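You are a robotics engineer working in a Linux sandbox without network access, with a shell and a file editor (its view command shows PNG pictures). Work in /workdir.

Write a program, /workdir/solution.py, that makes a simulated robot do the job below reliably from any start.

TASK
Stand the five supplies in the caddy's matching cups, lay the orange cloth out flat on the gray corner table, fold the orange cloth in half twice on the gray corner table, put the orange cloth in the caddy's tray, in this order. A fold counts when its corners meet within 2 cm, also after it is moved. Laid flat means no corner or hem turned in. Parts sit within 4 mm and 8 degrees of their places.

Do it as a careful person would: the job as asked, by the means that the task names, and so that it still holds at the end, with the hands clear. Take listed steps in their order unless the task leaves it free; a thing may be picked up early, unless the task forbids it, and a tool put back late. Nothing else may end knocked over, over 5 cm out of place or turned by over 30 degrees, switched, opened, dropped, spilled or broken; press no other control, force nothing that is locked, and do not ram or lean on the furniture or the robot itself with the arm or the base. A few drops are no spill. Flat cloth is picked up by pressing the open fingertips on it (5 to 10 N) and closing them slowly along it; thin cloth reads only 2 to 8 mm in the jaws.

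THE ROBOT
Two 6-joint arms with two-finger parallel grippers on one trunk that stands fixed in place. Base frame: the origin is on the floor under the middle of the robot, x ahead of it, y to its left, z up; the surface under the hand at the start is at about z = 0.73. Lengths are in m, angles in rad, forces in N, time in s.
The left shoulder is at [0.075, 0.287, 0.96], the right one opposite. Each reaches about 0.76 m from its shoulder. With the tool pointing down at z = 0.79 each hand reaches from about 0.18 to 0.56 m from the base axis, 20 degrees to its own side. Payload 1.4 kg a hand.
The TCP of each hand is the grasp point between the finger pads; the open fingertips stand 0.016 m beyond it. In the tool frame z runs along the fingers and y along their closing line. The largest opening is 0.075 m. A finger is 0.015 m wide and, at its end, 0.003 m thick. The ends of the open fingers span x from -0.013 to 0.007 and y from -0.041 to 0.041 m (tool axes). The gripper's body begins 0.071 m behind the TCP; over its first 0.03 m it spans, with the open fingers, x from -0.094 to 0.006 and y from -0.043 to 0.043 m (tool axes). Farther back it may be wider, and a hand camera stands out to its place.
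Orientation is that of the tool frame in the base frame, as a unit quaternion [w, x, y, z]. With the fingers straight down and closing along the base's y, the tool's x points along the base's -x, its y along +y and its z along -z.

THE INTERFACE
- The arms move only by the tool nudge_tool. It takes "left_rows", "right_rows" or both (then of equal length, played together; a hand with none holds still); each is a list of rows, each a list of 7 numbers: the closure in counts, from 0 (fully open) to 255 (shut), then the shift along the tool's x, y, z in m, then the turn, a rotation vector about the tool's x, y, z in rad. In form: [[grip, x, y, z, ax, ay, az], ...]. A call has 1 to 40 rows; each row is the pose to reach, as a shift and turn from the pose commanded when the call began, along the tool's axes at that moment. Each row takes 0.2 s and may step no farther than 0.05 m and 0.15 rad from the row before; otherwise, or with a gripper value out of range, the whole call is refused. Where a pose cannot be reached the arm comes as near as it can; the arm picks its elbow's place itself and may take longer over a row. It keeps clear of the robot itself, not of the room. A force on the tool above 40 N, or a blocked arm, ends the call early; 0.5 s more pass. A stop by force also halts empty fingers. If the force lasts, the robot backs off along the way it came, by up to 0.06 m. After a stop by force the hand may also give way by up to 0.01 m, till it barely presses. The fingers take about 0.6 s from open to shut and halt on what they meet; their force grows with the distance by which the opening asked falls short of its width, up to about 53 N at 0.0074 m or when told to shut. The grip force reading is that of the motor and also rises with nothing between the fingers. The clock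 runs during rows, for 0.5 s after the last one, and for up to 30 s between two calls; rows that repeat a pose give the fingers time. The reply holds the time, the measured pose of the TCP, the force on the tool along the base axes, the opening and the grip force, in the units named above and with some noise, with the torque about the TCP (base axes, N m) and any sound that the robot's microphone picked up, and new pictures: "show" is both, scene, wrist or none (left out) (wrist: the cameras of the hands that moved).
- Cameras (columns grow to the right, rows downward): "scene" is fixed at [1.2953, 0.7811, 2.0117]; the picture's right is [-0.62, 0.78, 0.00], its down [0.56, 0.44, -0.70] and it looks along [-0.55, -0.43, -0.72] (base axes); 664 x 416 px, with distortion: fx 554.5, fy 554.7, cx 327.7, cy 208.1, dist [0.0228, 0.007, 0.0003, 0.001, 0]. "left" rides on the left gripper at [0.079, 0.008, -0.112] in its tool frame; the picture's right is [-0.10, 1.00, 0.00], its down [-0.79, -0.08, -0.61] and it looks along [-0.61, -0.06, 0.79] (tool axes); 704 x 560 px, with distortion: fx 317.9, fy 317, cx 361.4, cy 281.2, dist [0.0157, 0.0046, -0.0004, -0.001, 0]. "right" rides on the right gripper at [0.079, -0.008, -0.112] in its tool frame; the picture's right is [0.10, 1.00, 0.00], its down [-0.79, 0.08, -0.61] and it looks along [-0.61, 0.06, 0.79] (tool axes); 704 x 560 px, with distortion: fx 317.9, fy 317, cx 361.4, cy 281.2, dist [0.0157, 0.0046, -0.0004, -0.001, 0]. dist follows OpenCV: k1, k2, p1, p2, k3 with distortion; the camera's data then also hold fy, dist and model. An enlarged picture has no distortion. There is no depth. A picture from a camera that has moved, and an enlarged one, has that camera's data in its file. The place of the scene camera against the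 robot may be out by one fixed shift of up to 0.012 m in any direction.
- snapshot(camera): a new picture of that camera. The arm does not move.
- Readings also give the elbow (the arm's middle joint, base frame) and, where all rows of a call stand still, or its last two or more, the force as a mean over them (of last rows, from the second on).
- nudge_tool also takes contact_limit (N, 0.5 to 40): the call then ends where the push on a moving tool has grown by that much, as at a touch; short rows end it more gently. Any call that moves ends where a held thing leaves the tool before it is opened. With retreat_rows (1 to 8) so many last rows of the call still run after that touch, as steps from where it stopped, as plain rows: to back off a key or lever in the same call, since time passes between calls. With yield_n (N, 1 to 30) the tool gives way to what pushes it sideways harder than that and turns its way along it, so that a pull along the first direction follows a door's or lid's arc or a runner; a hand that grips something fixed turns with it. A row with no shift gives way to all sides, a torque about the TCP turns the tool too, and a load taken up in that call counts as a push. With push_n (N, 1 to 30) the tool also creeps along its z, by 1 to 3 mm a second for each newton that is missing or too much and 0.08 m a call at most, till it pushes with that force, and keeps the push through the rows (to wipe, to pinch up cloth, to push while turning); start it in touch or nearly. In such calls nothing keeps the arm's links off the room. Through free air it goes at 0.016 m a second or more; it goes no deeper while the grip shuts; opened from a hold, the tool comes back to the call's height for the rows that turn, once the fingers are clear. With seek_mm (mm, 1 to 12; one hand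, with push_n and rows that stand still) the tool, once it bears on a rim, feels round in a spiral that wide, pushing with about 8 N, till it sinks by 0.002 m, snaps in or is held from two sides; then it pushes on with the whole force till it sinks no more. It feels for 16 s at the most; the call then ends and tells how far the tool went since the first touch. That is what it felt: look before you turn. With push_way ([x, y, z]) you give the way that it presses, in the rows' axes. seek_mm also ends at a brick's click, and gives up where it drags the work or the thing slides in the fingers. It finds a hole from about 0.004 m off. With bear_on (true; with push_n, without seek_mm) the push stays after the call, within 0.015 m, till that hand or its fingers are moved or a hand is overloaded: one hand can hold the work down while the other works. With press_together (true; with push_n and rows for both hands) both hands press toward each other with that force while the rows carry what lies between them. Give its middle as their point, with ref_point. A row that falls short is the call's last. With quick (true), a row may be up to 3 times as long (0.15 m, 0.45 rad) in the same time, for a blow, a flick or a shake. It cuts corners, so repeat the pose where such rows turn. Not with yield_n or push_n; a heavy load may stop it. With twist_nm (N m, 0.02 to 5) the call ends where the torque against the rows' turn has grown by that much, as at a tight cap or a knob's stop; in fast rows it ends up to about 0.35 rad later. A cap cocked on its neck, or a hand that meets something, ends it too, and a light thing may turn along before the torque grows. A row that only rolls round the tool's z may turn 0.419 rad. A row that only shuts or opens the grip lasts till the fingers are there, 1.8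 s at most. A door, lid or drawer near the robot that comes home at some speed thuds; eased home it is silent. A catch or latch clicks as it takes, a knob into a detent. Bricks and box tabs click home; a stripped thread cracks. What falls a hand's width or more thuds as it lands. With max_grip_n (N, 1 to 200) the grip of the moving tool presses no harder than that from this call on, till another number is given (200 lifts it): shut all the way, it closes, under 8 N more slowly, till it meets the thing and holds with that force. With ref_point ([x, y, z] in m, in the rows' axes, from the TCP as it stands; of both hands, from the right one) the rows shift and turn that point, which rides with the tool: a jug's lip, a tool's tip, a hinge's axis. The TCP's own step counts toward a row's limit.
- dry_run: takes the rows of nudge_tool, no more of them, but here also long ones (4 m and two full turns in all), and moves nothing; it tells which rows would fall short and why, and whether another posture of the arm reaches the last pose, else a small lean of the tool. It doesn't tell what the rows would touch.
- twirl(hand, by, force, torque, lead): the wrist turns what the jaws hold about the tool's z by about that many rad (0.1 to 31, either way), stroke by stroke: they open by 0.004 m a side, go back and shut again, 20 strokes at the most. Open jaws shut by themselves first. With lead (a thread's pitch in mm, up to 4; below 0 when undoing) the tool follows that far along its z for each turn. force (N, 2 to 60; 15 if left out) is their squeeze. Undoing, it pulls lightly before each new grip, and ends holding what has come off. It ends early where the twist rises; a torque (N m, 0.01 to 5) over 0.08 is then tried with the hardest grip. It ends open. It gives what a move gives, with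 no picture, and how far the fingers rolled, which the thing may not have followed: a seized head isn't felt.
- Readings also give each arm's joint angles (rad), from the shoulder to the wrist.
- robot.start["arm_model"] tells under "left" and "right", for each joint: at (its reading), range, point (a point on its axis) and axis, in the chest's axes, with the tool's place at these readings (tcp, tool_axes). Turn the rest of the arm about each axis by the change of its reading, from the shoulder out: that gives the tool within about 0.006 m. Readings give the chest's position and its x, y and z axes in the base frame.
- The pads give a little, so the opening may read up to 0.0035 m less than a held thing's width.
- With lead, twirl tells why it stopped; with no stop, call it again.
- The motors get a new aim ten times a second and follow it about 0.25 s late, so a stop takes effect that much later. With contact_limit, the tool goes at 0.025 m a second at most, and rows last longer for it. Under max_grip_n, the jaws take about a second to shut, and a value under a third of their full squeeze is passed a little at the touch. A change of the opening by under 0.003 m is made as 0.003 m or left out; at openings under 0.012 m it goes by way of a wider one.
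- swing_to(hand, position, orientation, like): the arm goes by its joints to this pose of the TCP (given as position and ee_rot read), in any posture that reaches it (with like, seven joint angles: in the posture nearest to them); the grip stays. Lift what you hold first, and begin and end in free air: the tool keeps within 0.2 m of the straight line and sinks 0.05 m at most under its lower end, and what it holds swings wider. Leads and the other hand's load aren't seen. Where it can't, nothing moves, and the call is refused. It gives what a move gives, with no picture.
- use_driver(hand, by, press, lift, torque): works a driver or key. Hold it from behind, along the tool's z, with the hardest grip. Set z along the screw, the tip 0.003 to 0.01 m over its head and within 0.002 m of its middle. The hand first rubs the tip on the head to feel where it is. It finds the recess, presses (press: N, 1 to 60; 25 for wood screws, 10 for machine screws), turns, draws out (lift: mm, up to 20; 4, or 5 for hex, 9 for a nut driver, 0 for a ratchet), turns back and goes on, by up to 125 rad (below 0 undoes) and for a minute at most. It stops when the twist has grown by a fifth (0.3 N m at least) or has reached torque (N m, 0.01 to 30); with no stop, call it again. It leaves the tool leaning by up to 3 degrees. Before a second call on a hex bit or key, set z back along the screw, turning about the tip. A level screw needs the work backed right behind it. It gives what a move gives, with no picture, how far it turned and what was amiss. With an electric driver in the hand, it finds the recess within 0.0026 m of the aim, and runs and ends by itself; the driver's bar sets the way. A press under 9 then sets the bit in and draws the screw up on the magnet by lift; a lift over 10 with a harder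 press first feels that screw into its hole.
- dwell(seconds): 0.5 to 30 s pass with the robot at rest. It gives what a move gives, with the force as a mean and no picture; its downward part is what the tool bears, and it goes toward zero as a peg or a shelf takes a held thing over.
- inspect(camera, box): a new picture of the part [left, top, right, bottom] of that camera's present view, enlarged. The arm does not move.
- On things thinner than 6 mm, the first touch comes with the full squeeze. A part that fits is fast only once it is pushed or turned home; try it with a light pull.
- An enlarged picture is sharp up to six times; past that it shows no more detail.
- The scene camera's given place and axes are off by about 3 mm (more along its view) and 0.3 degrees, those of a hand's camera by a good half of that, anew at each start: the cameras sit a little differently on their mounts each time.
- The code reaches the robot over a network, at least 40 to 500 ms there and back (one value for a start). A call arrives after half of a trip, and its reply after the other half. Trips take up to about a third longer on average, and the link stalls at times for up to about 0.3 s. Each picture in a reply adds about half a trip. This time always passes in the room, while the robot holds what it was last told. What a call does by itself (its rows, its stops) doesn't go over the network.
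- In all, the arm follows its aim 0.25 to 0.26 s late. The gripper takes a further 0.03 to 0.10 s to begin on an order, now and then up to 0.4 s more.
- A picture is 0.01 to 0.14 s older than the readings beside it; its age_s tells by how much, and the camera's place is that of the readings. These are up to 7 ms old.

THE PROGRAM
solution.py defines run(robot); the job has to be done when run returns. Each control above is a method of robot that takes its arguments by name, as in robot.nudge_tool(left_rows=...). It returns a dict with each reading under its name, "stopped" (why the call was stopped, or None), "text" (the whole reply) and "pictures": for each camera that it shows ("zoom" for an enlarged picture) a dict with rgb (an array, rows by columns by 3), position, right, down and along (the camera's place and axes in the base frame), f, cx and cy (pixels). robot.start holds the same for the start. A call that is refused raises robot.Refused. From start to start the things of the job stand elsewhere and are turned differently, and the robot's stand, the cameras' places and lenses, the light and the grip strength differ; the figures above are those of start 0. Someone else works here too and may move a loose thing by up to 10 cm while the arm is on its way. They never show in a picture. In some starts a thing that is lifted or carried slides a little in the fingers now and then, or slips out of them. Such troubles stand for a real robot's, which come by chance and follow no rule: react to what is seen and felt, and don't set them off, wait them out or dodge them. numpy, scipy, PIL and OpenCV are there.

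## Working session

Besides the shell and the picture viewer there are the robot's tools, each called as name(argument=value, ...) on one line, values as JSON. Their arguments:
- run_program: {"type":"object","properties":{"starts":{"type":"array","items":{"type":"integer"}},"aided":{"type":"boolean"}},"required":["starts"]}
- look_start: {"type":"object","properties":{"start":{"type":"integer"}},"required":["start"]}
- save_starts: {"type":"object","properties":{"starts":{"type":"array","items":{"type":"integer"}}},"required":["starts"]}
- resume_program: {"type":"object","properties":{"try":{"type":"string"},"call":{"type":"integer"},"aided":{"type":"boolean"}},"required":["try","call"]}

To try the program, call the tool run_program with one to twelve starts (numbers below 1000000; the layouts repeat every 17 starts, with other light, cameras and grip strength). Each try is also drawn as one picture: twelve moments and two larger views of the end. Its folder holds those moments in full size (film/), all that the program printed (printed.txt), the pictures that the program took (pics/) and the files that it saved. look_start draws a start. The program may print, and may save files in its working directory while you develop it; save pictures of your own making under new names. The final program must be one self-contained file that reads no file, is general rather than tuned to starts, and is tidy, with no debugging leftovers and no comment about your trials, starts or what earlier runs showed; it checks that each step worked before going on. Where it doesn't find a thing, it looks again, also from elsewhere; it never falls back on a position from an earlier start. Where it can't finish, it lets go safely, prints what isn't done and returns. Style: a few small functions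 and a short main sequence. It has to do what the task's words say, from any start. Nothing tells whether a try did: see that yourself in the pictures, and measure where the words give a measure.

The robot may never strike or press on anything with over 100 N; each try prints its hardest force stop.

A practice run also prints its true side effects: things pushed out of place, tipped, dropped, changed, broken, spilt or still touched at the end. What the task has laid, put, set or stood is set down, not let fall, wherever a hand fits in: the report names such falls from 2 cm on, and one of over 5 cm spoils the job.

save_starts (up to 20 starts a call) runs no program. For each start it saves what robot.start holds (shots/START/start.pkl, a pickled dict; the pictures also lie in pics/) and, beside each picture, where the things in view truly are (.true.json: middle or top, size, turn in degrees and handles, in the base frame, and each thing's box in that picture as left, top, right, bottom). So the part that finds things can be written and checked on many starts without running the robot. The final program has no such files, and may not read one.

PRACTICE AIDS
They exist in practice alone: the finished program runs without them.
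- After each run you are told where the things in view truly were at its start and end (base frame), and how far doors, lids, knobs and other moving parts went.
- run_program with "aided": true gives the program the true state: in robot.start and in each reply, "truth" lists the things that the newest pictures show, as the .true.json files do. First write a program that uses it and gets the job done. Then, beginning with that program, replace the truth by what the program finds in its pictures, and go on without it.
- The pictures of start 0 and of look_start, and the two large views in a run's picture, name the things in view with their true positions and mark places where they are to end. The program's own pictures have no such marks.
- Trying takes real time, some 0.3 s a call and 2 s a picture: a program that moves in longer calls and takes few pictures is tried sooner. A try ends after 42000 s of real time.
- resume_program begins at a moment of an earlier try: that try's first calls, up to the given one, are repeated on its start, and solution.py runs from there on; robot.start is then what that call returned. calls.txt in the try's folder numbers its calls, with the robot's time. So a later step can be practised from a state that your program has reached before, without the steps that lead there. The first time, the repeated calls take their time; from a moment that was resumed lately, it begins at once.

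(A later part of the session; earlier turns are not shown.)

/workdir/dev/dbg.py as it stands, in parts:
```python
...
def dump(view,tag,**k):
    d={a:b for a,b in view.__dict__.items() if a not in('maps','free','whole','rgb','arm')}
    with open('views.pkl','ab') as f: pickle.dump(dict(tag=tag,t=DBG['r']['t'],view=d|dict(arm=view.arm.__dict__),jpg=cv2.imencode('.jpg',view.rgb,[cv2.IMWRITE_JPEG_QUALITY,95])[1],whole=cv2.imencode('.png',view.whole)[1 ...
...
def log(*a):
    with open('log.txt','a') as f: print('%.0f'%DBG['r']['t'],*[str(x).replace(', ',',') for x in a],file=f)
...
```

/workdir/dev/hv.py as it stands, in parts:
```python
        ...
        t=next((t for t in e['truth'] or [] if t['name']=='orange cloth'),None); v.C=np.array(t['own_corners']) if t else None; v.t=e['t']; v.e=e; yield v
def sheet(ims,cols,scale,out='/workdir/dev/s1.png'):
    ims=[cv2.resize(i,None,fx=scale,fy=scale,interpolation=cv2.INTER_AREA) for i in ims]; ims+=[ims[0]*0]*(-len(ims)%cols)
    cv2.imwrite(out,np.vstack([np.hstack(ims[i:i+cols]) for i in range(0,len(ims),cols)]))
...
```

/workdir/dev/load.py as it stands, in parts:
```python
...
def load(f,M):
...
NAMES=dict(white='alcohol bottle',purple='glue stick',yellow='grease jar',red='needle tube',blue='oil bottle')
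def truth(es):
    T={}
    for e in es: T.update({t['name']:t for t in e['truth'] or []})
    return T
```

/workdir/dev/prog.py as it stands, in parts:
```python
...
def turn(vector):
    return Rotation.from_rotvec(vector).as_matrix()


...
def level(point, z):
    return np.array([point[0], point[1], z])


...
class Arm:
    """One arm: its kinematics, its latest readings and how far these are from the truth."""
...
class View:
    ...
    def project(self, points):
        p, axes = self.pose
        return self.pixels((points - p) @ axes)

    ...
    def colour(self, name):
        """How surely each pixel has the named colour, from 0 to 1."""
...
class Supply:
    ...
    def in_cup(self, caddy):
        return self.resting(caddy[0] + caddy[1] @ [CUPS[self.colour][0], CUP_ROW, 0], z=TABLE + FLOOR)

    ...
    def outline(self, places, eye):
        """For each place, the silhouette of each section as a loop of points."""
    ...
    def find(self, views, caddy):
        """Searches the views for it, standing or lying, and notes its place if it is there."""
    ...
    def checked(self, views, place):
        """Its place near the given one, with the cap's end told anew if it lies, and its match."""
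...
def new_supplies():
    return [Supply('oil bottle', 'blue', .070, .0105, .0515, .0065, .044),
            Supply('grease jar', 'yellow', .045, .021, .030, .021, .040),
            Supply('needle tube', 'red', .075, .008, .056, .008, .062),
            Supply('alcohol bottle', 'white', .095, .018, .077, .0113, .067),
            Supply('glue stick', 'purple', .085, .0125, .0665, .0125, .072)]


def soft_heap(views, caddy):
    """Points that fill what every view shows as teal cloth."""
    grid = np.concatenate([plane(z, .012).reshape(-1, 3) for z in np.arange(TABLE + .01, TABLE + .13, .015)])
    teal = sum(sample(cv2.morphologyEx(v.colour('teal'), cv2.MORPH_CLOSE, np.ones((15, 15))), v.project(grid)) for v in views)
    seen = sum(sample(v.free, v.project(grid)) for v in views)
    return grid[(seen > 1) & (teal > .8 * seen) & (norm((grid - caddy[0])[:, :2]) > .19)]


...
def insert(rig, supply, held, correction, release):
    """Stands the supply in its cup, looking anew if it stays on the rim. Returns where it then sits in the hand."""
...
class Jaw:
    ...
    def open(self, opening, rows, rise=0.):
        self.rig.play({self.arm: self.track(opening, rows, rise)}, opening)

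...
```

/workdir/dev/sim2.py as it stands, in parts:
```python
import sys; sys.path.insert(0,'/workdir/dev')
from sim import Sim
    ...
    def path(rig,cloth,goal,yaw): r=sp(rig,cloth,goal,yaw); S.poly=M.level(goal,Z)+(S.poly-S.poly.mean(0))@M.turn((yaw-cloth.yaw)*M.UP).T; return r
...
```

```bash
cd /workdir && cat dev/load.py; cat runs/039_start206/printed.txt | head; ls -la runs/039_start206 runs/039_start206/pics | head -50; free -m; for k in 298 331; do echo "=== $k"; grep -v -E " aim \(| rest " runs/039_start$k/log.txt | sed -n '1,/see \[/p' | cut -c1-125; done
```

```text
import pickle,glob,cv2,numpy as np
def load(f,M):
    out=[]
    with open(f,'rb') as h:
        while True:
            try: e=pickle.load(h)
            except EOFError: break
            a=M.Arm.__new__(M.Arm); a.__dict__=e['view']['arm']; v=M.View.__new__(M.View); v.__dict__=e['view']; v.arm=a; e['view']=v; out.append(e)
            if 'jpg' in e: v.rgb=cv2.imdecode(e.pop('jpg'),1); v.whole=cv2.imdecode(e.pop('whole'),0); v.maps={}; v.free=v.without([]).free
            if 'whole' not in v.__dict__: v.whole=np.uint8(v.rgb.max(2)>0); v.hand=[v.pixels(p) for p in M.hand_parts(a.width)[:5]]
    return out
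NAMES=dict(white='alcohol bottle',purple='glue stick',yellow='grease jar',red='needle tube',blue='oil bottle')
def truth(es):
    T={}
    for e in es: T.update({t['name']:t for t in e['truth'] or []})
    return T
runs/039_start206:
total 2960
drwxr-xr-x   4 agent agent    4096 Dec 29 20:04 .
drwxr-xr-x 274 agent agent   12288 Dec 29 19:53 ..
-rw-r--r--   1 agent agent     808 Jan  1  1970 calls.txt
-rw-r--r--   1 agent agent     184 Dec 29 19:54 dry.txt
drwxr-xr-x   2 agent agent    4096 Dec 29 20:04 film
-rw-r--r--   1 agent agent 1502656 Jan  1  1970 film.png
drwxr-xr-x   2 agent agent    4096 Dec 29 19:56 pics
-rw-r--r--   1 agent agent       0 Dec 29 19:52 printed.txt
-rw-r--r--   1 agent agent   97041 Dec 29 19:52 solution.py
-rw-r--r--   1 agent agent    3628 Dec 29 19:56 trace.txt
-rw-r--r--   1 agent agent 1389149 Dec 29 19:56 views.pkl

runs/039_start206/pics:
total 8356
drwxr-xr-x 2 agent agent   4096 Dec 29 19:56 .
drwxr-xr-x 4 agent agent   4096 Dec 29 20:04 ..
-rw-r--r-- 1 agent agent    276 Jan  1  1970 000_left.json
-rw-r--r-- 1 agent agent 611026 Jan  1  1970 000_left.png
-rw-r--r-- 1 agent agent    278 Jan  1  1970 000_right.json
-rw-r--r-- 1 agent agent 544177 Jan  1  1970 000_right.png
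-rw-r--r-- 1 agent agent    273 Jan  1  1970 000_scene.json
-rw-r--r-- 1 agent agent 399293 Jan  1  1970 000_scene.png
-rw-r--r-- 1 agent agent    276 Jan  1  1970 006_left.json
-rw-r--r-- 1 agent agent 610523 Jan  1  1970 006_left.png
-rw-r--r-- 1 agent agent    278 Jan  1  1970 009_left.json
-rw-r--r-- 1 agent agent 629101 Jan  1  1970 009_left.png
-rw-r--r-- 1 agent agent    280 Jan  1  1970 013_left.json
-rw-r--r-- 1 agent agent 637058 Jan  1  1970 013_left.png
-rw-r--r-- 1 agent agent    276 Jan  1  1970 017_left.json
-rw-r--r-- 1 agent agent 605565 Jan  1  1970 017_left.png
-rw-r--r-- 1 agent agent    277 Jan  1  1970 022_right.json
-rw-r--r-- 1 agent agent 539284 Jan  1  1970 022_right.png
-rw-r--r-- 1 agent agent    277 Jan  1  1970 026_right.json
-rw-r--r-- 1 agent agent 558031 Jan  1  1970 026_right.png
-rw-r--r-- 1 agent agent    273 Jan  1  1970 030_right.json
-rw-r--r-- 1 agent agent 548666 Jan  1  1970 030_right.png
-rw-r--r-- 1 agent agent    275 Jan  1  1970 034_right.json
-rw-r--r-- 1 agent agent 546770 Jan  1  1970 034_right.png
-rw-r--r-- 1 agent agent    276 Jan  1  1970 040_right.json
-rw-r--r-- 1 agent agent 541972 Jan  1  1970 040_right.png
-rw-r--r-- 1 agent agent    276 Jan  1  1970 044_right.json
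-rw-r--r-- 1 agent agent 567203 Jan  1  1970 044_right.png
-rw-r--r-- 1 agent agent    280 Jan  1  1970 048_right.json
-rw-r--r-- 1 agent agent 559393 Jan  1  1970 048_right.png
-rw-r--r-- 1 agent agent    277 Jan  1  1970 052_right.json
-rw-r--r-- 1 agent agent 559205 Jan  1  1970 052_right.png
               total        used        free      shared  buff/cache   available
Mem:            3984         321        3729          13         115        3662
Swap:              0           0           0
=== 298
71 survey [('blue',1),('yellow',1),('red',1),('white',0),('purple',1)]
91 take ('blue',[3,0,10],0.0195)
106 regard blue held[3,1,9] 9 corr[1,1,1] off[0,6,60] m[0.9,0.4] err[1,1,1] tilt 1/1
125 enter (True,'-2,0,19/1 W-2,-1,19/0 -2,-1,19/4 W-1,-1,19/3 W-1,-1,19/4 W3,1,19/3 W2,0,18/1 0,-1,8/2')
131 put ('blue','cup',True)
152 take ('yellow',[3,0,18],0.041)
166 regard yellow held[2,1,22] 8 corr[0,1,0] off[-1,-1,54] m[1.0,0.8] err[0,0,0] tilt 1/1
184 enter (True,'3,1,21/-0 W0,0,19/-1 0,0,17/1 1,0,12/0 0,0,4/0')
188 put ('yellow','cup',True)
209 take ('red',[0,0,24],0.015)
223 regard red held[-2,0,24] -0 corr[0,0,0] off[1,1,61] m[0.7,0.6] err[1,-1,2] tilt 1/1
238 enter (True,'2,0,21/2 W1,0,20/-0 1,0,19/3 -1,-1,10/0 -1,-2,4/-0')
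244 put ('red','cup',True)
265 take ('purple',[0,0,30],0.024)
279 regard purple held[-2,0,28] -1 corr[0,0,-1] off[2,2,60] m[0.9,0.6] err[0,0,2] tilt 1/0
300 enter (True,'W2,2,24/-0 4,3,23/1 W-1,-1,20/-1 -1,-2,16/0 W0,-1,16/0 1,-1,15/1 W-1,-1,12/0 0,0,10/-0 0,0,5/2')
305 put ('purple','cup',True)
330 take ('white',[15,0,2],0.0333)
348 put ('white','lay',False)
369 take ('white',[-11,0,16],0.0333)
383 regard white held[-11,3,14] -43 corr[2,1,0] off[-131,-142,58] m[0.5,0.1] err[0,-2,3] tilt 3/2
394 put ('white','stand',False)
412 take ('white',[-1,0,19],0.0336)
422 regard white held[-6,1,22] 1 corr[1,-1,-2] off[0,0,51] m[0.0,0.3] err[2,3,-4] tilt 2/1
441 enter (False,'W2,0,26/0 -1,-2,22/-0 W0,-2,20/-2 1,1,18/1 W-2,-1,15/-1 -1,-2,13/1 -1,-1,13/4')
445 regard white held[-6,1,22] 1 corr[1,0,-2] off[-3,-2,55] m[0.0,0.3] err[2,3,-4] tilt 2/1
463 enter (True,'-2,-1,20/0 W-2,-2,18/-1 0,0,15/-0 1,1,11/0 0,0,4/1')
471 put ('white','cup',True)
485 check_cups [True,False,True,False,False]
584 survey [('yellow',0),('white',0),('purple',1)]
606 take ('purple',[3,0,46],0.025)
609 MOVE r fell short
615 regard purple held[0,0,48] 1 corr[1,-1,1] off[0,-2,17] m[0.6,0.4] err[-1,-1,0] tilt 2/3
647 enter (True,'0,-1,18/-0 1,-1,17/6 W1,-1,17/4 1,-1,17/3 W1,-1,17/5 W2,-2,17/6 W2,-1,17/3 W2,-2,17/5 W2,1,17/8 W2,1,17/5 W2
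652 put ('purple','cup',True)
671 take ('white',False,0.0522)
715 survey [('yellow',0),('white',0)]
741 take ('white',False,0.0515)
785 survey [('yellow',0),('white',0)]
807 take ('white',False,0.0518)
849 survey [('yellow',0),('white',0)]
869 take ('white',False,0.0525)
911 survey [('yellow',0),('white',0)]
934 take ('white',False,0.0515)
974 survey [('yellow',0),('white',0)]
998 take ('white',False,0.0518)
1039 survey [('yellow',0),('white',0)]
1060 take ('white',False,0.0518)
1101 survey [('yellow',0),('white',0)]
1127 take ('yellow',[6,0,13],0.0406)
1133 MOVE r fell short
1139 put ('yellow','lay',False)
1170 take ('yellow',False,0.0576)
1198 take ('yellow',False,0.0576)
1221 take ('yellow',[-8,0,16],0.041)
1236 regard yellow held[-11,0,10] -42 corr[2,0,2] off[-124,-75,66] m[0.6,-0.1] err[3,-4,-1] tilt 2/89
1248 put ('yellow','stand',False)
1263 take ('yellow',False,0.0579)
1277 survey [('yellow',0),('white',0)]
1305 take ('yellow',[16,0,4],0.0406)
1320 put ('yellow','lay',False)
1332 MOVE r fell short
1333 MOVE r fell short
1334 MOVE r fell short
1335 MOVE r fell short
1336 MOVE r fell short
1337 MOVE r fell short
1338 MOVE r fell short
1341 take ('yellow',False,0.0)
1356 see [320,306] a89 [548,337] 0 [0] 
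=== 331
80 survey [('blue',0),('yellow',1),('red',1),('white',1),('purple',1)]
126 take ('yellow',[3,0,17],0.0405)
130 MOVE r stopped in row 6 (right hand): the held thing left the tool; the commanded pose 
132 put ('yellow','cup',False)
148 survey [('blue',0),('yellow',1),('red',1),('white',1),('purple',1)]
172 take ('yellow',[-3,0,17],0.041)
186 regard yellow held[-3,1,16] -10 corr[0,0,0] off[2,4,68] m[1.1,0.8] err[0,0,1] tilt 2/2
204 enter (True,'-1,0,19/0 W-1,0,18/0 0,0,14/1 1,0,10/1')
209 put ('yellow','cup',True)
232 take ('red',[0,0,25],0.0149)
245 regard red held[-1,1,21] -2 corr[0,1,0] off[3,-1,67] m[1.1,0.5] err[0,2,3] tilt 2/1
262 enter (True,'W1,0,24/-0 2,0,21/2 W1,0,20/0 -1,0,15/1 W-1,0,14/0 -1,1,9/1')
268 put ('red','cup',True)
295 take ('white',[-2,0,17],0.0334)
308 regard white held[-3,1,25] 1 corr[0,-1,0] off[6,0,59] m[0.2,0.4] err[1,0,-3] tilt 0/1
338 enter (True,'-2,0,18/0 W-3,-1,15/0 -3,-1,15/2 W-2,-1,15/2 -2,-2,15/3 W-2,-1,15/4 W-2,-1,15/5 W-2,0,15/5 W-2,0,14/7 W-1,0,
344 put ('white','cup',True)
367 take ('purple',[0,0,29],0.0238)
379 regard purple held[-1,1,27] -3 corr[0,0,0] off[4,-5,61] m[1.1,0.4] err[0,1,2] tilt 3/2
394 enter (True,'1,0,21/1 -2,0,13/0 0,0,10/0')
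400 put ('purple','cup',True)
429 take ('blue',[16,0,7],0.0198)
450 put ('blue','lay',False)
475 take ('blue',[-1,0,10],0.02)
491 regard blue held[3,0,9] -39 corr[0,0,0] off[-141,62,63] m[0.9,0.1] err[0,-4,0] tilt 2/5
505 put ('blue','stand',False)
530 take ('blue',[-2,0,7],0.0197)
544 regard blue held[5,1,2] 0 corr[0,0,0] off[2,5,73] m[1.0,0.5] err[1,1,2] tilt 1/1
566 enter (True,'W0,-1,23/0 -1,-1,19/2 W-1,-2,19/0 -1,-1,14/2 W0,0,14/2 0,0,9/1')
571 put ('blue','cup',True)
589 check_cups [True,True,False,True,False]
619 survey [('red',1),('purple',1)]
636 take ('red',[-1,0,26],0.0149)
647 regard red held[-1,0,26] -1 corr[0,0,0] off[-1,-1,59] m[0.9,0.5] err[1,0,2] tilt 1/1
665 enter (True,'-1,1,22/2 W0,0,22/2 1,0,16/0 0,-1,11/1 0,-1,5/1')
669 put ('red','cup',True)
690 take ('purple',False,0.0414)
704 survey [('purple',1)]
721 take ('purple',[1,0,29],0.0238)
732 regard purple held[1,1,28] -1 corr[0,-1,0] off[2,1,59] m[1.0,0.5] err[0,1,2] tilt 1/0
750 enter (True,'2,0,22/1 W1,0,20/1 0,0,17/1 1,0,11/1 0,-2,6/1')
756 put ('purple','cup',True)
774 check_cups [True,True,False,True,False]
804 survey [('red',1),('purple',1)]
823 take ('red',[-1,0,26],0.0149)
834 regard red held[3,0,24] 5 corr[0,0,0] off[-2,-5,62] m[1.1,0.4] err[0,0,2] tilt 5/6
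851 enter (True,'-2,-1,19/1 W-1,0,18/1 1,0,15/2 -1,0,7/-1')
856 put ('red','cup',True)
883 take ('purple',[-1,0,31],0.0238)
894 regard purple held[-1,1,29] -2 corr[0,-1,-1] off[0,1,58] m[1.0,0.5] err[-1,1,2] tilt 1/0
911 enter (True,'-1,0,19/-0 W0,0,19/1 1,0,17/1 -1,0,10/-0')
918 put ('purple','cup',True)
934 check_cups [True,True,False,True,False]
996 survey [('red',1),('purple',0)]
1007 take ('red',False,0.032)
1025 survey [('red',1),('purple',0)]
1041 take ('red',[-2,0,23],0.0149)
1053 regard red held[-3,0,26] -0 corr[0,0,0] off[1,-1,57] m[0.9,0.4] err[-1,-1,2] tilt 1/1
1069 enter (True,'0,0,21/0 -1,0,15/2 -2,1,10/1 0,0,6/0')
1072 put ('red','cup',True)
1094 see [314,312] a87 [522,304] -7 [0] 
```

```bash
cd /workdir && for k in 224 242 261 279 298 306 331 350 370 388 407; do stat -c "%y %n" runs/039_start$k/trace.txt | cut -c12-19,36-; done; cat > dev/y2.py <<'E'
import sys; sys.path.insert(0,'/workdir/dev')
import prog as M, numpy as np, time, resource
from load import *
es=load('runs/039_start206/views.pkl',M); print([(e['t'],e['view'].arm.side) for e in es])
views=[e['view'] for e in es[8:]]; st=es[-1]['state']; caddy=M.level(st,M.TABLE),M.turn(st[2]*M.UP)
print(resource.getrusage(0).ru_maxrss//1024)
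for s in M.new_supplies():
    t=time.time(); s.find(views,caddy); print(s.colour,s.place,time.time()-t,resource.getrusage(0).ru_maxrss//1024)
t=time.time(); print(M.soft_heap(views,caddy).shape,time.time()-t,resource.getrusage(0).ru_maxrss//1024)
E
timeout 500 python dev/y2.py
```

```text
21:44:02 runs/039_start224/trace.txt
20:37:14 runs/039_start242/trace.txt
21:42:26 runs/039_start261/trace.txt
20:34:00 runs/039_start279/trace.txt
21:55:50 runs/039_start298/trace.txt
21:47:08 runs/039_start306/trace.txt
22:06:03 runs/039_start331/trace.txt
21:26:59 runs/039_start350/trace.txt
21:38:56 runs/039_start370/trace.txt
21:37:07 runs/039_start388/trace.txt
21:44:59 runs/039_start407/trace.txt
[(9.4, 'left'), (13.9, 'left'), (19.3, 'left'), (24.1, 'left'), (31.4, 'right'), (35.7, 'right'), (41.7, 'right'), (46.3, 'right'), (53.4, 'right'), (58.7, 'right'), (70.0, 'right'), (75.7, 'right')]
117
blue [ 0.42224218 -0.51873174  0.76884995 -0.00929855  0.00507644  0.99994388] 2.5348596572875977 250
yellow [ 0.22573399 -0.62182171  0.75820401 -0.00148864 -0.01025233  0.99994634] 1.633185625076294 354
red [ 0.34298156 -0.54153336  0.7803206  -0.00205812 -0.01801247  0.99983564] 1.62211275100708 458
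white [ 0.68611861  0.30595563  0.78202837 -0.07370546 -0.22754344  0.9709745 ] 2.7545900344848633 554
purple [ 0.29866338 -0.56855951  0.78681977 -0.00108138  0.02355625  0.99972193] 1.6996972560882568 656
(1930, 3) 0.23865175247192383 662
```

```bash
cd /workdir && show(){ awk -v a=$2 -v b=$3 '$2>=a && $2<=b' runs/039_start$1/trace.txt | cut -c1-${4:-420}; }; echo 279; show 279 330 352; show 279 395 414 300; echo 224; show 224 778 800;  echo 242; show 242 366 460 | head -14
```

```text
279
153 330.5 {'right_rows': 1} | r [ 0.459 -0.519  0.805] q[-0.51  1.12  0.81  1.28  1.6   0.31] w0.0414 F[1.5, -0.9, 1.5] 
154 331.7 {'max_grip_n': 45, 'right_rows': 1} | r [ 0.46  -0.519  0.805] q[-0.51  1.12  0.81  1.28  1.6   0.31] w0.0245 F[0.0, 0.4, 1.8] 
155 338.1 {'right_rows': 24} | r [ 0.473 -0.044  0.896] q[0.46 0.99 0.71 1.43 1.58 1.18] w0.0241 F[7.5, 1.5, 11.7] 
156 342.1 {'left_rows': 12} | l [0.293 0.072 0.999] q[ 0.82 -0.13  1.91  0.81  1.68  0.21] w0.0 F[1.3, 0.6, -0.4] 
157 343.0 {'show': 'wrist', 'left_rows': 1} | l [0.293 0.072 0.999] q[ 0.82 -0.13  1.91  0.81  1.67  0.21] w0.0 F[1.6, -0.9, 0.4] 
158 344.1 {'show': 'wrist', 'right_rows': 1} | r [ 0.479 -0.043  0.891] q[0.46 0.99 0.72 1.4  1.6  1.18] w0.0241 F[1.7, -1.2, 5.9] 
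159 348.4 {'right_rows': 4} | r [ 0.445 -0.048  0.83 ] q[0.48 1.05 0.85 1.38 1.6  1.19] w0.0241 F[0.9, -1.9, 7.3] 
160 349.4 {'show': 'wrist', 'left_rows': 1} | l [0.292 0.072 0.998] q[ 0.82 -0.13  1.91  0.81  1.68  0.21] w0.0 F[1.7, 0.3, 1.2] 
161 350.5 {'show': 'wrist', 'right_rows': 1} | r [ 0.444 -0.049  0.83 ] q[0.48 1.05 0.85 1.38 1.6  1.19] w0.0241 F[3.8, -0.4, 7.1] 
202 395.5 {'right_rows': 1} | r [ 0.457 -0.036  0.829] q[0.47 1.07 0.84 1.32 1.54 1.18] w0.0241 F[7.1, -3.1, 8.6] 
203 396.5 {'right_rows': 1} | r [ 0.456 -0.036  0.829] q[0.47 1.07 0.84 1.33 1.54 1.18] w0.0241 F[5.4, -4.1, 8.6] 
204 398.1 {'right_rows': 1} | r [ 0.447 -0.041  0.83 ] q[0.47 1.06 0.84 1.37 1.54 1.18] w0.0241 F[9.8, -2.6, 9.2] 
205 399.1 {'right_rows': 1} | r [ 0.447 -0.041  0.83 ] q[0.47 1.07 0.84 1.37 1.54 1.18] w0.0241 F[4.3, -4.4, 6.9] 
206 400.0 {'right_rows': 1} | r [ 0.448 -0.043  0.83 ] q[0.47 1.07 0.84 1.37 1.54 1.18] w0.0241 F[5.2, -4.4, 8.3] 
207 401.1 {'right_rows': 1} | r [ 0.432 -0.048  0.824] q[0.48 1.09 0.83 1.44 1.55 1.18] w0.0241 F[0.1, -0.6, 2.5] 
208 402.4 {'right_rows': 2} | r [ 0.421 -0.039  0.822] q[0.5  1.09 0.84 1.44 1.53 1.18] w0.0241 F[5.5, 1.8, 8.5] 
209 403.4 {'right_rows': 1} | r [ 0.424 -0.039  0.821] q[0.5  1.09 0.84 1.43 1.54 1.18] w0.0241 F[-2.3, -1.2, 8.9] 
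210 404.6 {'right_rows': 2} | r [ 0.423 -0.039  0.821] q[0.5  1.09 0.84 1.43 1.54 1.18] w0.0241 F[0.9, 0.1, 11.9] 
211 407.4 {'contact_limit': 12, 'right_rows': 6} | r [ 0.415 -0.04   0.823] q[0.5  1.09 0.85 1.46 1.52 1.17] w0.0241 F[4.6, 1.8, 2.3] ["stopped in row 5 (right hand): the force on the tool changed by as much as was asked; the commanded pose now lies on the row's line, as far along as the tool got"]
212 409.1 {'right_rows': 3} | r [ 0.419 -0.038  0.819] q[0.5  1.09 0.86 1.42 1.53 1.17] w0.049 F[1.5, 0.6, -0.8] 
213 410.8 {'left_rows': 4, 'right_rows': 4} | l [0.276 0.084 1.026] q[ 0.82 -0.19  1.84  0.94  1.68  0.22] w0.0 F[0.9, 0.3, -1.7] | r [ 0.426 -0.037  0.853] q[0.5  0.96 0.95 1.36 1.53 1.17] w0.049 F[4.4, 2.3, -0.4] 
214 414.0 {'left_rows': 12, 'right_rows': 12} | l [0.278 0.415 1.022] q[-0.41  0.05  1.62  1.46  1.58 -0.39] w0.0 F[-2.4, -2.7, -2.5] | r [ 0.29  -0.411  1.012] q[-0.37  0.15  1.55  1.52  1.58 -0.43] w0.049 F[1.9, 0.2, -1.5] ['right hand out of reach, approached as far as the arm can: row 12 (row 12
224
271 778.0 {'max_grip_n': 45, 'right_rows': 1} | r [ 0.442 -0.267  0.798] q[ 0.19  0.6   1.8   0.76  1.58 -1.74] w0.0148 F[2.3, -0.4, 1.6] 
272 782.4 {'right_rows': 12} | r [ 0.441 -0.265  0.857] q[ 0.21  0.51  1.69  0.96  1.6  -1.61] w0.0148 F[0.4, -0.2, 0.9] 
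273 788.2 {'left_rows': 17} | l [ 0.293 -0.126  0.995] q[1.08 0.56 1.09 0.98 1.7  0.24] w0.0 F[-4.2, 7.7, -3.6] 
274 789.4 {'show': 'wrist', 'left_rows': 1} | l [ 0.294 -0.127  0.996] q[1.08 0.56 1.09 0.98 1.7  0.24] w0.0 F[-0.3, 2.2, -1.2] 
275 791.0 {'show': 'wrist', 'right_rows': 1} | r [ 0.44  -0.265  0.856] q[ 0.21  0.51  1.69  0.96  1.6  -1.61] w0.0148 F[0.5, 0.2, 1.0] 
276 794.9 {'right_rows': 2} | r [ 0.44  -0.266  0.855] q[ 0.22  0.51  1.69  0.96  1.64 -1.59] w0.0148 F[-1.0, -1.3, 0.9] ['right hand out of reach, approached as far as the arm can: row 2 (row 2: the arm would meet the other arm; short by 0.011 m and 0.035 rad)']
277 796.2 {'show': 'wrist', 'left_rows': 1} | l [ 0.294 -0.127  0.996] q[1.08 0.56 1.08 0.98 1.7  0.24] w0.0 F[-2.3, 2.6, -0.1] 
278 797.9 {'show': 'wrist', 'right_rows': 1} | r [ 0.44  -0.266  0.855] q[ 0.22  0.51  1.7   0.96  1.64 -1.59] w0.0148 F[-1.6, -0.3, 0.4] 
242
168 366.8 {'right_rows': 1} | r [ 0.41  -0.109  0.756] q[ 0.27  0.96  1.48  1.04  0.74 -1.96] w0.0522 F[-3.3, 1.3, -0.7] 
169 368.4 {'max_grip_n': 45, 'right_rows': 1} | r [ 0.41  -0.109  0.757] q[ 0.27  0.96  1.48  1.04  0.74 -1.96] w0.0335 F[-1.9, 1.0, -0.5] 
170 421.4 {'right_rows': 11} | r [ 0.409 -0.108  0.918] q[ 0.27  0.7   1.25  1.52  0.74 -1.95] w0.0333 F[1.0, 0.0, -2.2] ['right hand out of reach, approached as far as the arm can: row 6 (row 6: joint 4 at its end (1 is at the shoulder); short by 0.008 m and 0.0 rad)']
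171 423.7 {'right_rows': 8} | r [ 0.415 -0.108  0.789] q[ 0.27  0.88  1.47  1.1   0.74 -1.95] w0.0333 F[0.9, 0.4, 0.3] 
172 424.9 {'right_rows': 2} | r [ 0.407 -0.111  0.765] q[ 0.27  0.94  1.48  1.08  0.74 -1.96] w0.0333 F[-3.9, -0.6, 0.9] 
173 426.0 {'right_rows': 1} | r [ 0.408 -0.11   0.765] q[ 0.27  0.94  1.48  1.08  0.74 -1.96] w0.0333 F[-2.6, 0.3, -1.2] 
174 427.2 {'right_rows': 2} | r [ 0.412 -0.11   0.764] q[ 0.27  0.94  1.48  1.06  0.74 -1.96] w0.0333 F[-4.3, -0.4, 0.9] 
175 428.4 {'right_rows': 2} | r [ 0.412 -0.109  0.757] q[ 0.27  0.96  1.48  1.04  0.74 -1.96] w0.0333 F[-3.6, 0.0, 1.6] 
176 429.6 {'right_rows': 2} | r [ 0.412 -0.11   0.757] q[ 0.27  0.96  1.48  1.04  0.74 -1.96] w0.0333 F[-1.9, -0.1, 2.5] 
177 430.8 {'right_rows': 2} | r [ 0.412 -0.109  0.756] q[ 0.27  0.96  1.48  1.04  0.74 -1.96] w0.0333 F[-2.1, -1.0, 2.9] 
178 431.8 {'right_rows': 1} | r [ 0.412 -0.11   0.757] q[ 0.27  0.96  1.48  1.04  0.74 -1.96] w0.0333 F[0.8, 0.0, 2.2] 
179 433.2 {'right_rows': 3} | r [ 0.413 -0.11   0.757] q[ 0.27  0.96  1.48  1.04  0.74 -1.96] w0.0525 F[0.3, -0.4, 0.8] 
180 434.9 {'right_rows': 4} | r [ 0.407 -0.11   0.794] q[ 0.27  0.88  1.46  1.16  0.74 -1.96] w0.0525 F[1.1, 0.8, -2.1] 
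181 457.3 {'right_rows': 23} | r [ 0.404 -0.111  0.915] q[ 0.26  0.7   1.27  1.53  0.74 -1.97] w0.0525 F[-1.8, 0.2, -2.3] ['right hand out of reach, approached as far as the arm can: row 3 (row 3: joint 4 at its end (1 is at the shoulder); short by 0.007 m and 0.0 rad)']
```

```bash
cd /workdir && cat > dev/y3.py <<'E'
import sys; sys.path.insert(0,'/workdir/dev')
import prog as M, numpy as np, time, re, pickle, cv2
from load import *
np.set_printoptions(suppress=True,precision=2,linewidth=200)
sets=[]
for k in 224,261,298,306,331,350,370,388:
    es=load(f'runs/039_start{k}/views.pkl',M)
    ts=[float(l.split()[0]) for l in open(f'runs/039_start{k}/log.txt') if 'check_cups' in l][:2]
    for t in ts:
        i=max(j for j,e in enumerate(es) if e['t']<=t+.6); pair=es[i-1:i+1]; nxt=es[i+1]
        for e in pair:
            e['view'].arm.errors=nxt['state'][15:27]
        sets.append((k,t,[e['view'] for e in pair],nxt['state'],nxt['cov'],truth(es[:i+1])))
    del es
pickle.dump([(k,t,[(v.__dict__|dict(arm=v.arm.__dict__)) for v in vs],st,cov,T) for k,t,vs,st,cov,T in sets],open('dev/cups.pkl','wb'))
tiles=[]
for k,t,views,st,cov,T in sets:
    caddy=M.level(st,M.TABLE),M.turn(st[2]*M.UP); row=[]
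    ims=[v.rgb.copy() for v in views]
    for s in M.new_supplies():
        seat=s.in_cup(caddy); place,m=s.checked(views,seat); row.append(f"{s.colour[0]} {np.round((place[:3]-seat[:3])*1e3).astype(int)} {m}")
        for v,im in zip(views,ims):
            for loop in v.project(s.outline(place[None],v.eye))[0]:
                for p in loop: cv2.circle(im,tuple(p.round().astype(int)),1,(255,0,255),-1)
    for v in views: v.maps.clear()
    print(k,t,' | '.join(row))
    for v,im in zip(views,ims):
        c=v.project((caddy[0]+caddy[1]@[0,.102,.04])[None])[0].astype(int); im=cv2.copyMakeBorder(im,200,200,200,200,0); tiles.append(im[c[1]+200-90:c[1]+200+90,c[0]+200-150:c[0]+200+150].copy()); cv2.putText(tiles[-1],str(k),(3,14),0,.5,(255,255,0))
while len(tiles)%4: tiles.append(tiles[0]*0)
cv2.imwrite('dev/s1.png',cv2.resize(np.vstack([np.hstack(tiles[i:i+4]) for i in range(0,len(tiles),4)])[...,::-1],None,fx=1.3,fy=1.3))
E
python dev/y3.py
```

```text
224 712.0 b [ 1 -1  0] [0.72 0.67] | y [3 0 7] [0.81 0.84] | r [ 0 -1 11] [0.79 0.81] | w [-1 -1  0] [0.16 0.43] | p [ 6  0 -5] [0.12 0.84]
224 1086.0 b [ 2  0 -2] [0.7  0.67] | y [3 1 6] [0.82 0.86] | r [ 1  0 -1] [1.03 0.9 ] | w [ 0  1 -2] [0.12 0.44] | p [5 1 2] [0.21 0.77]
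261 479.0 b [-1 -1 -2] [0.67 0.77] | y [ 0 -1  0] [0.96 0.66] | r [ 0 -1  0] [0.95 1.04] | w [ 2  0 -2] [0.37 0.85] | p [ 2 -1 -3] [0.53 0.82]
298 485.0 b [-2 -1  4] [0.72 0.87] | y [4 1 9] [0.48 0.66] | r [-5 -2  3] [0.92 1.14] | w [ 1 -2 11] [-0.01  0.11] | p [-2 -2  2] [0.02 0.56]
306 517.0 b [0 0 1] [0.65 0.64] | y [0 1 1] [0.92 0.62] | r [3 0 0] [1.16 1.05] | w [-1 -1  4] [0.16 0.64] | p [ 3 -2  1] [0.1  0.69]
331 589.0 b [-2  2  1] [0.65 0.65] | y [-2  1  1] [0.96 0.77] | r [-2  0  2] [0.67 0.69] | w [1 0 1] [-0.02  0.3 ] | p [ 7 -2  4] [0.02 0.64]
331 774.0 b [-1  2  1] [0.63 0.62] | y [-1  1  0] [0.95 0.74] | r [-2  1  1] [0.66 0.68] | w [1 0 1] [-0.01  0.28] | p [ 5 -2  6] [0.01 0.63]
350 524.0 b [1 1 1] [0.88 1.01] | y [-1  0  1] [0.94 0.71] | r [ 1  1 -2] [1.05 1.02] | w [-3  0  3] [0.12 0.32] | p [2 0 1] [0.33 1.01]
370 481.0 b [-1 -1  0] [0.71 0.67] | y [2 0 9] [0.77 0.75] | r [0 1 0] [0.81 0.76] | w [-1  1  0] [0.08 0.33] | p [ 2  1 -1] [0.28 1.01]
388 423.0 b [-1  0  0] [0.89 0.96] | y [0 2 1] [0.94 0.7 ] | r [-1  0  0] [1.09 1.  ] | w [-3  2  3] [0.51 0.81] | p [-5  1  4] [0.32 1.  ]
```

View /workdir/dev/s1.png

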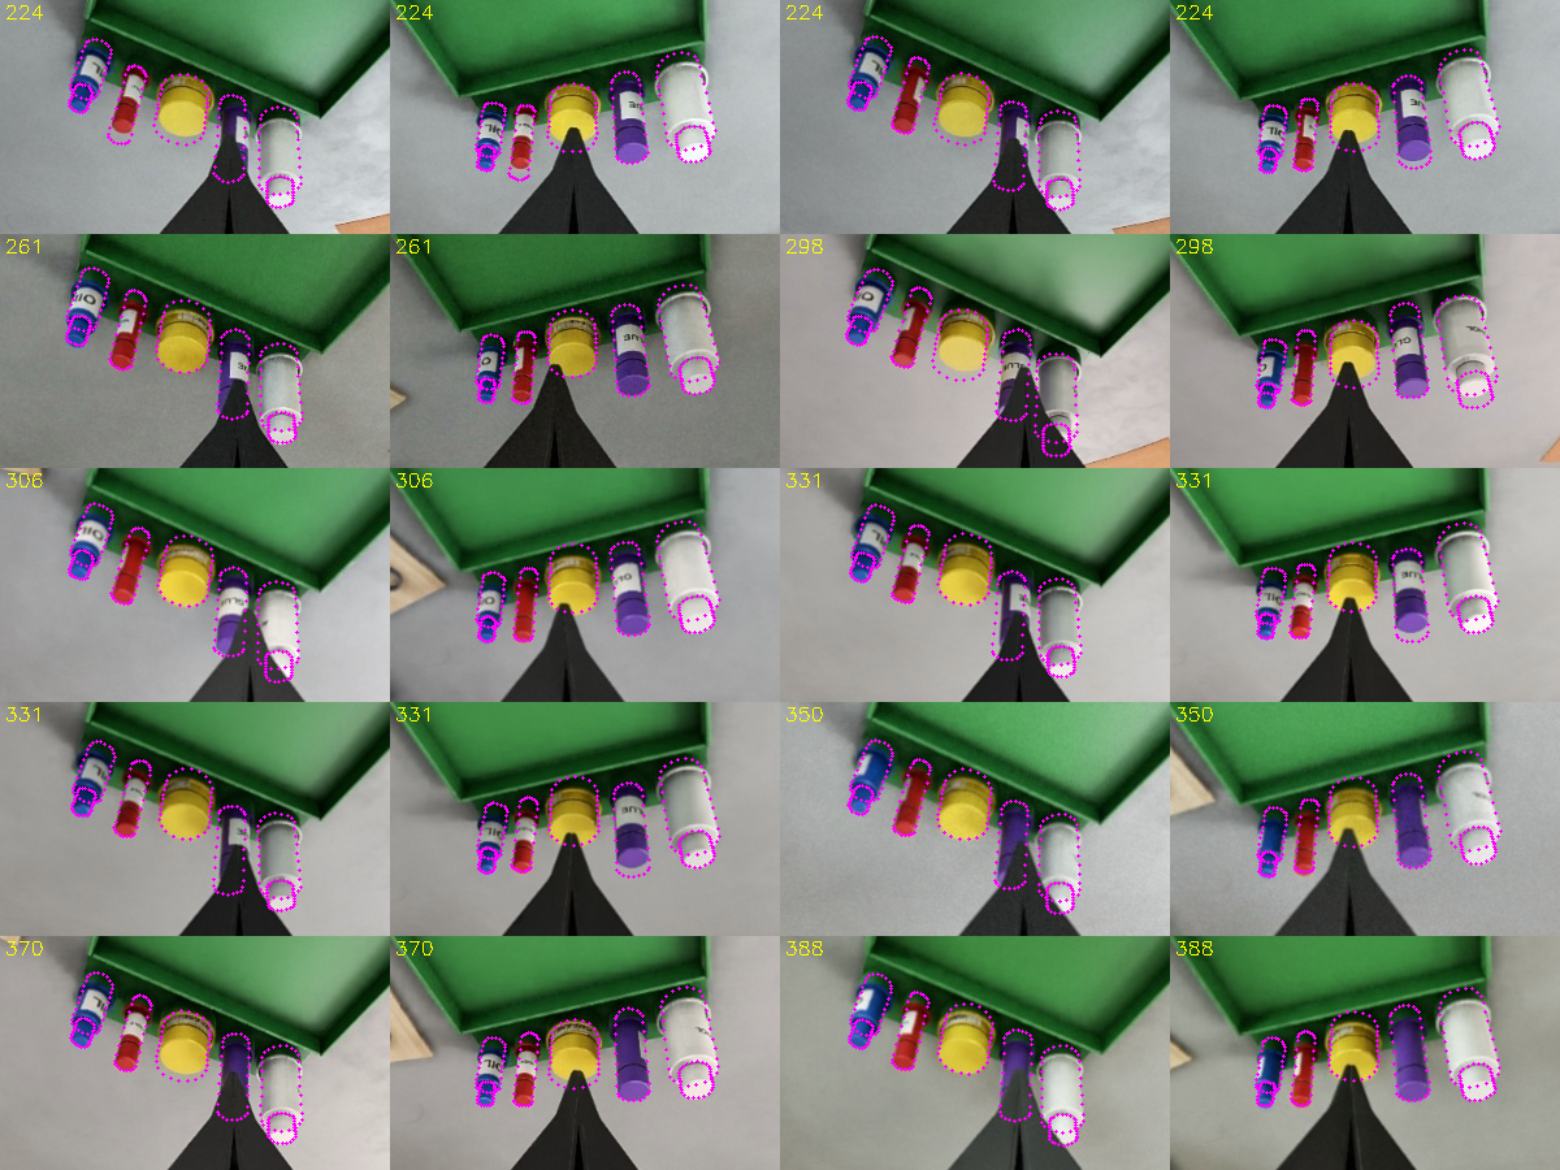

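```bash
cd /workdir && grep -h regard runs/039_start*/log.txt | sed -E 's/.*regard ([a-z]+) .*err(\[[^]]*\]).*/\1 \2/' | sort | awk '{a[$1]=a[$1]" "$2} END{for(k in a) print k,a[k]}'; sed -n '/take (.white/,/put (.white/p' runs/039_start279/log.txt; cat > dev/y4.py <<'E'
import sys; sys.path.insert(0,'/workdir/dev')
import prog as M, numpy as np, cv2
from load import *
tiles=[]
for a in sys.argv[3:]:
    k,name,t0,t1=a.split(':'); es=load(f'runs/{k.replace("_","_start")}/views.pkl',M)
    for i,e in enumerate(es):
        if float(t0)<=e['t']<=float(t1):
            T=truth(es[:i+1]); v=e['view']; r=int(sys.argv[2]); c=v.project(np.array([T[NAMES[name]]['centre']]))[0].astype(int); c=np.clip(c,0,[703,559])
            im=cv2.copyMakeBorder(v.rgb,200,200,200,200,0); tiles.append(cv2.resize(im[c[1]+200-r:c[1]+200+r,c[0]+200-r:c[0]+200+r],(300,300),interpolation=cv2.INTER_CUBIC)); cv2.putText(tiles[-1],f'{k} {v.arm.side[0]} {e["t"]}',(3,14),0,.5,(255,255,0))
n=int(sys.argv[1])
while len(tiles)%n: tiles.append(tiles[0]*0)
cv2.imwrite('dev/s1.png',np.vstack([np.hstack(tiles[i:i+n]) for i in range(0,len(tiles),n)])[...,::-1])
E
python dev/y4.py 5 85 039_279:white:284:289 039_224:red:788:791 039_407:white:55:85 039_407:white:345:400
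```

```text
purple  [-1,-1,0] [-1,-1,1] [-1,1,1] [-1,1,2] [-1,2,1] [-1,2,3] [0,0,1] [0,0,1] [0,0,1] [0,0,2] [0,1,1] [0,1,2] [0,1,2] [0,1,2] [0,1,2] [0,1,2]
red  [-1,-1,-14] [-1,-1,2] [-1,-1,2] [-1,-1,2] [-1,0,2] [-1,2,-11] [-1,2,2] [-2,0,-12] [0,-1,1] [0,-2,2] [0,0,-11] [0,0,2] [0,0,2] [0,0,2] [0,1,2] [0,2,3] [1,-1,2] [1,0,2] [1,1,3]
yellow  [-1,1,1] [-1,1,1] [-1,3,1] [0,0,0] [0,0,1] [0,0,1] [0,0,1] [0,0,1] [0,0,2] [0,1,1] [0,1,1] [0,3,0] [1,0,0] [1,0,0] [1,0,2] [3,-4,-1]
white  [-1,-3,-2] [-1,1,1] [-1,3,-2] [0,-2,3] [0,0,1] [0,3,-2] [1,-2,-4] [1,0,-10] [1,0,-1] [1,0,-3] [1,1,-2] [1,2,-2] [2,1,0] [2,3,-4] [2,3,-4]
blue  [0,-3,-1] [0,-4,0] [0,0,2] [0,0,2] [0,1,1] [0,1,1] [0,1,3] [1,-1,0] [1,-7,-2] [1,1,1] [1,1,1] [1,1,1] [1,1,2] [2,0,0]
276 take ('white',[0,0,20],0.0335)
289 regard white held[-3,-3,30] -4 corr[1,-1,0] off[15,2,53] m[0.3,0.5] err[1,0,-10] tilt 8/6
303 aim (6,['3,3,25/-1'])
308 enter (True,'W-4,-2,24/-2 -3,-2,21/-2 W-3,-1,13/-0 -5,-2,9/-2')
312 rest 1,2,7/-1 9,6,15/2 -3,-1,2/-0
312 put ('white','cup',True)
```

View /workdir/dev/s1.png

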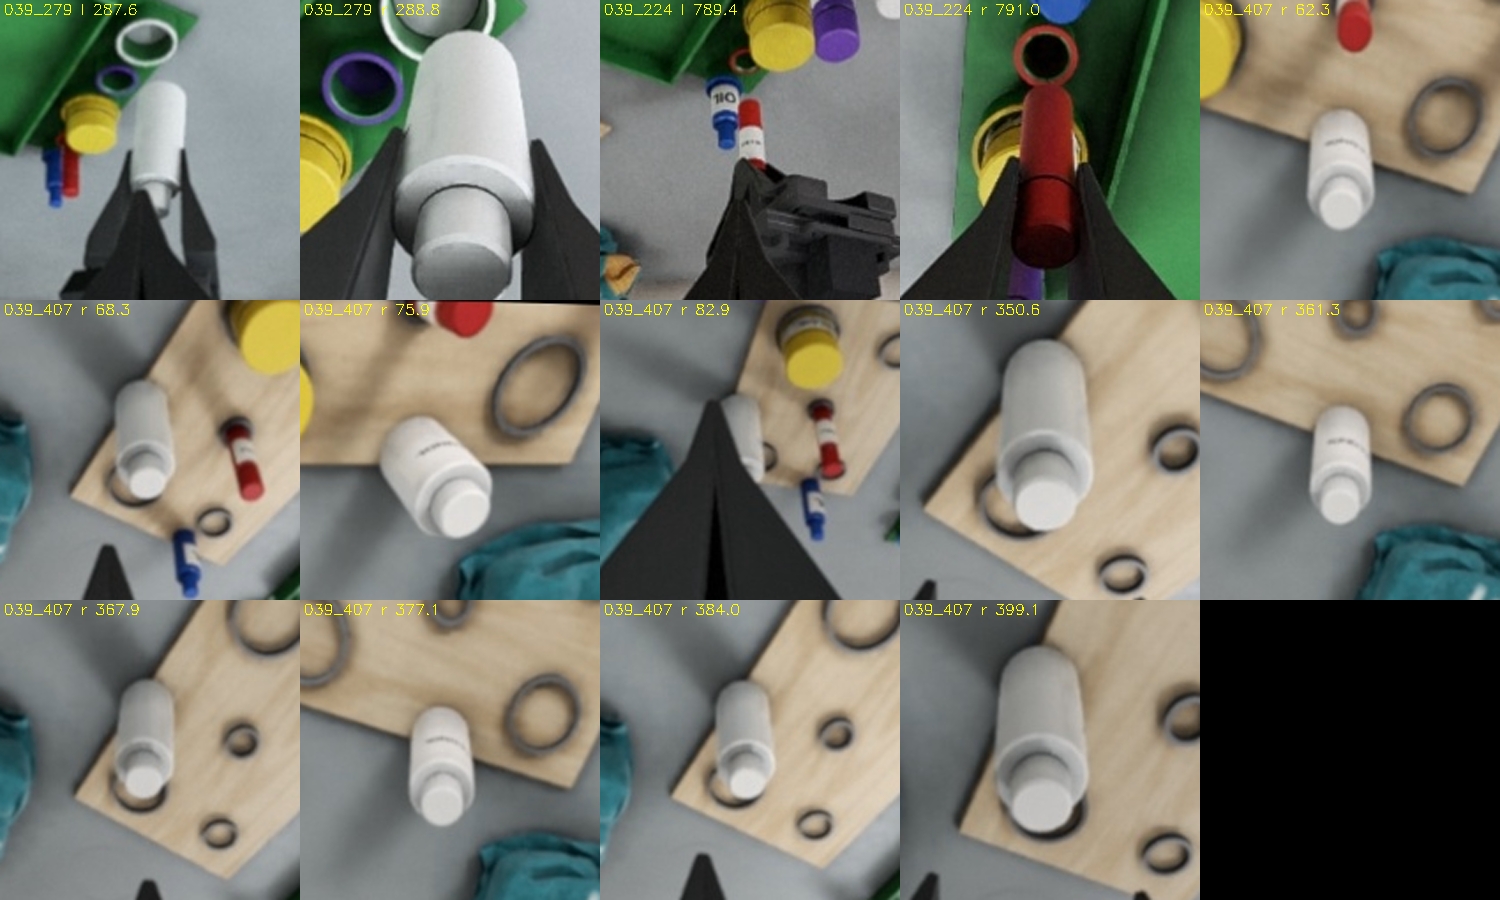

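```bash
cd /workdir && awk '$2>=284 && $2<=316' runs/039_start279/trace.txt | cut -c1-170; python dev/y4.py 4 130 039_279:white:293:352; python - <<'E'
import sys; sys.path.insert(0,'/workdir/dev')
import prog as M
from load import *
es=load('runs/039_start279/views.pkl',M); print(M.Arm.__dict__.keys().__len__(), es[0]['view'].arm.limits)
for e in es:
    if 280<e['t']<352: print(e['t'],[(t['name'][:5],t['centre'],t.get('tilt')) for t in e['truth'] if t['name'] in('alcohol bottle','glue stick')])
E
```

```text
127 286.6 {'left_rows': 9} | l [0.273 0.114 1.004] q[ 0.75 -0.3   2.02  0.86  1.64  0.16] w0.0 F[2.9, -2.0, 2.8] 
128 287.6 {'show': 'wrist', 'left_rows': 1} | l [0.273 0.114 1.004] q[ 0.75 -0.3   2.02  0.86  1.64  0.16] w0.0 F[2.0, -0.5, 2.0] 
129 288.8 {'show': 'wrist', 'right_rows': 1} | r [0.44  0.002 0.865] q[0.58 0.96 0.89 1.26 1.58 1.02] w0.0335 F[-2.9, -2.5, -0.3] 
130 292.4 {'right_rows': 3} | r [0.432 0.    0.84 ] q[0.57 1.23 0.49 1.55 1.56 1.02] w0.0335 F[5.9, 3.4, 0.1] 
131 293.4 {'show': 'wrist', 'left_rows': 1} | l [0.272 0.114 1.004] q[ 0.75 -0.3   2.02  0.86  1.64  0.16] w0.0 F[2.0, -0.4, 1.6] 
132 294.5 {'show': 'wrist', 'right_rows': 1} | r [ 0.434 -0.     0.834] q[0.58 1.23 0.5  1.54 1.56 1.02] w0.0335 F[5.9, 3.8, -0.3] 
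133 297.2 {'right_rows': 2} | r [0.437 0.004 0.842] q[0.58 1.24 0.45 1.55 1.56 1.02] w0.0335 F[-2.3, -2.3, -1.8] 
134 298.4 {'right_rows': 2} | r [0.436 0.004 0.834] q[0.58 1.28 0.39 1.58 1.56 1.02] w0.0335 F[-0.2, -0.4, -0.5] 
135 299.6 {'right_rows': 2} | r [0.446 0.011 0.851] q[0.58 1.22 0.45 1.51 1.56 1.03] w0.0335 F[2.5, 1.9, -0.3] 
136 300.8 {'right_rows': 2} | r [0.439 0.007 0.845] q[0.58 1.23 0.45 1.54 1.56 1.02] w0.0335 F[-5.6, -3.1, -1.5] 
137 302.0 {'right_rows': 2} | r [0.434 0.004 0.838] q[0.58 1.21 0.52 1.51 1.56 1.02] w0.0335 F[-6.6, -5.0, -1.2] 
138 303.2 {'right_rows': 2} | r [0.441 0.008 0.839] q[0.58 1.23 0.47 1.51 1.56 1.02] w0.0335 F[0.9, 0.9, -1.4] 
139 304.4 {'right_rows': 1} | r [0.436 0.004 0.837] q[0.58 1.23 0.48 1.53 1.56 1.02] w0.0335 F[-4.9, -4.1, -1.7] 
140 306.2 {'right_rows': 2} | r [0.436 0.004 0.835] q[0.58 1.23 0.5  1.51 1.56 1.02] w0.0335 F[0.2, 0.3, -1.9] 
141 307.2 {'right_rows': 1} | r [0.437 0.006 0.827] q[0.58 1.29 0.4  1.56 1.56 1.02] w0.0335 F[5.9, 3.7, -0.4] 
142 308.5 {'right_rows': 2} | r [0.435 0.005 0.823] q[0.58 1.26 0.48 1.51 1.56 1.02] w0.0335 F[-4.9, -3.0, -1.5] 
143 309.7 {'right_rows': 2} | r [0.44  0.008 0.821] q[0.58 1.31 0.39 1.54 1.56 1.02] w0.0335 F[3.9, 3.0, -1.2] 
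144 311.0 {'right_rows': 2} | r [0.446 0.011 0.829] q[0.58 1.25 0.46 1.48 1.56 1.03] w0.0335 F[-6.8, -4.2, 2.4] 
145 312.0 {'right_rows': 1} | r [0.437 0.006 0.816] q[0.58 1.32 0.39 1.55 1.56 1.02] w0.0335 F[3.7, 1.9, -0.4] 
146 313.8 {'right_rows': 3} | r [0.439 0.008 0.82 ] q[0.58 1.29 0.43 1.52 1.56 1.03] w0.0526 F[-1.2, -2.1, 0.2] 
147 315.4 {'right_rows': 4} | r [0.444 0.011 0.87 ] q[0.57 1.06 0.68 1.38 1.55 1.02] w0.0526 F[1.9, 1.4, 0.4] 
27 [[-2.58309  3.01942]
 [-1.53589  2.05949]
 [ 0.38     3.05433]
 [-1.53589  1.53589]
 [ 0.03491  3.10669]
 [-2.05949  2.05949]]
287.6 [('alcoh', [0.44, -0.004, 0.844], 6), ('glue ', [0.458, -0.519, 0.778], 0)]
288.8 [('alcoh', [0.44, -0.004, 0.844], 6), ('glue ', [0.458, -0.519, 0.778], 0)]
293.4 [('alcoh', [0.435, -0.004, 0.82], 2), ('glue ', [0.458, -0.519, 0.778], 0)]
294.5 [('alcoh', [0.425, -0.01, 0.812], 3), ('glue ', [0.458, -0.519, 0.778], 0)]
326.2 [('alcoh', [0.444, -0.019, 0.79], 26), ('glue ', [0.458, -0.519, 0.778], 0)]
343.0 [('alcoh', [0.45, -0.018, 0.786], 34), ('glue ', [0.481, -0.048, 0.865], 8)]
344.1 [('alcoh', [0.45, -0.019, 0.786], 35), ('glue ', [0.481, -0.048, 0.864], 8)]
349.4 [('alcoh', [0.446, -0.016, 0.788], 24), ('glue ', [0.441, -0.055, 0.803], 3)]
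350.5 [('alcoh', [0.446, -0.016, 0.788], 24), ('glue ', [0.441, -0.055, 0.803], 3)]
```

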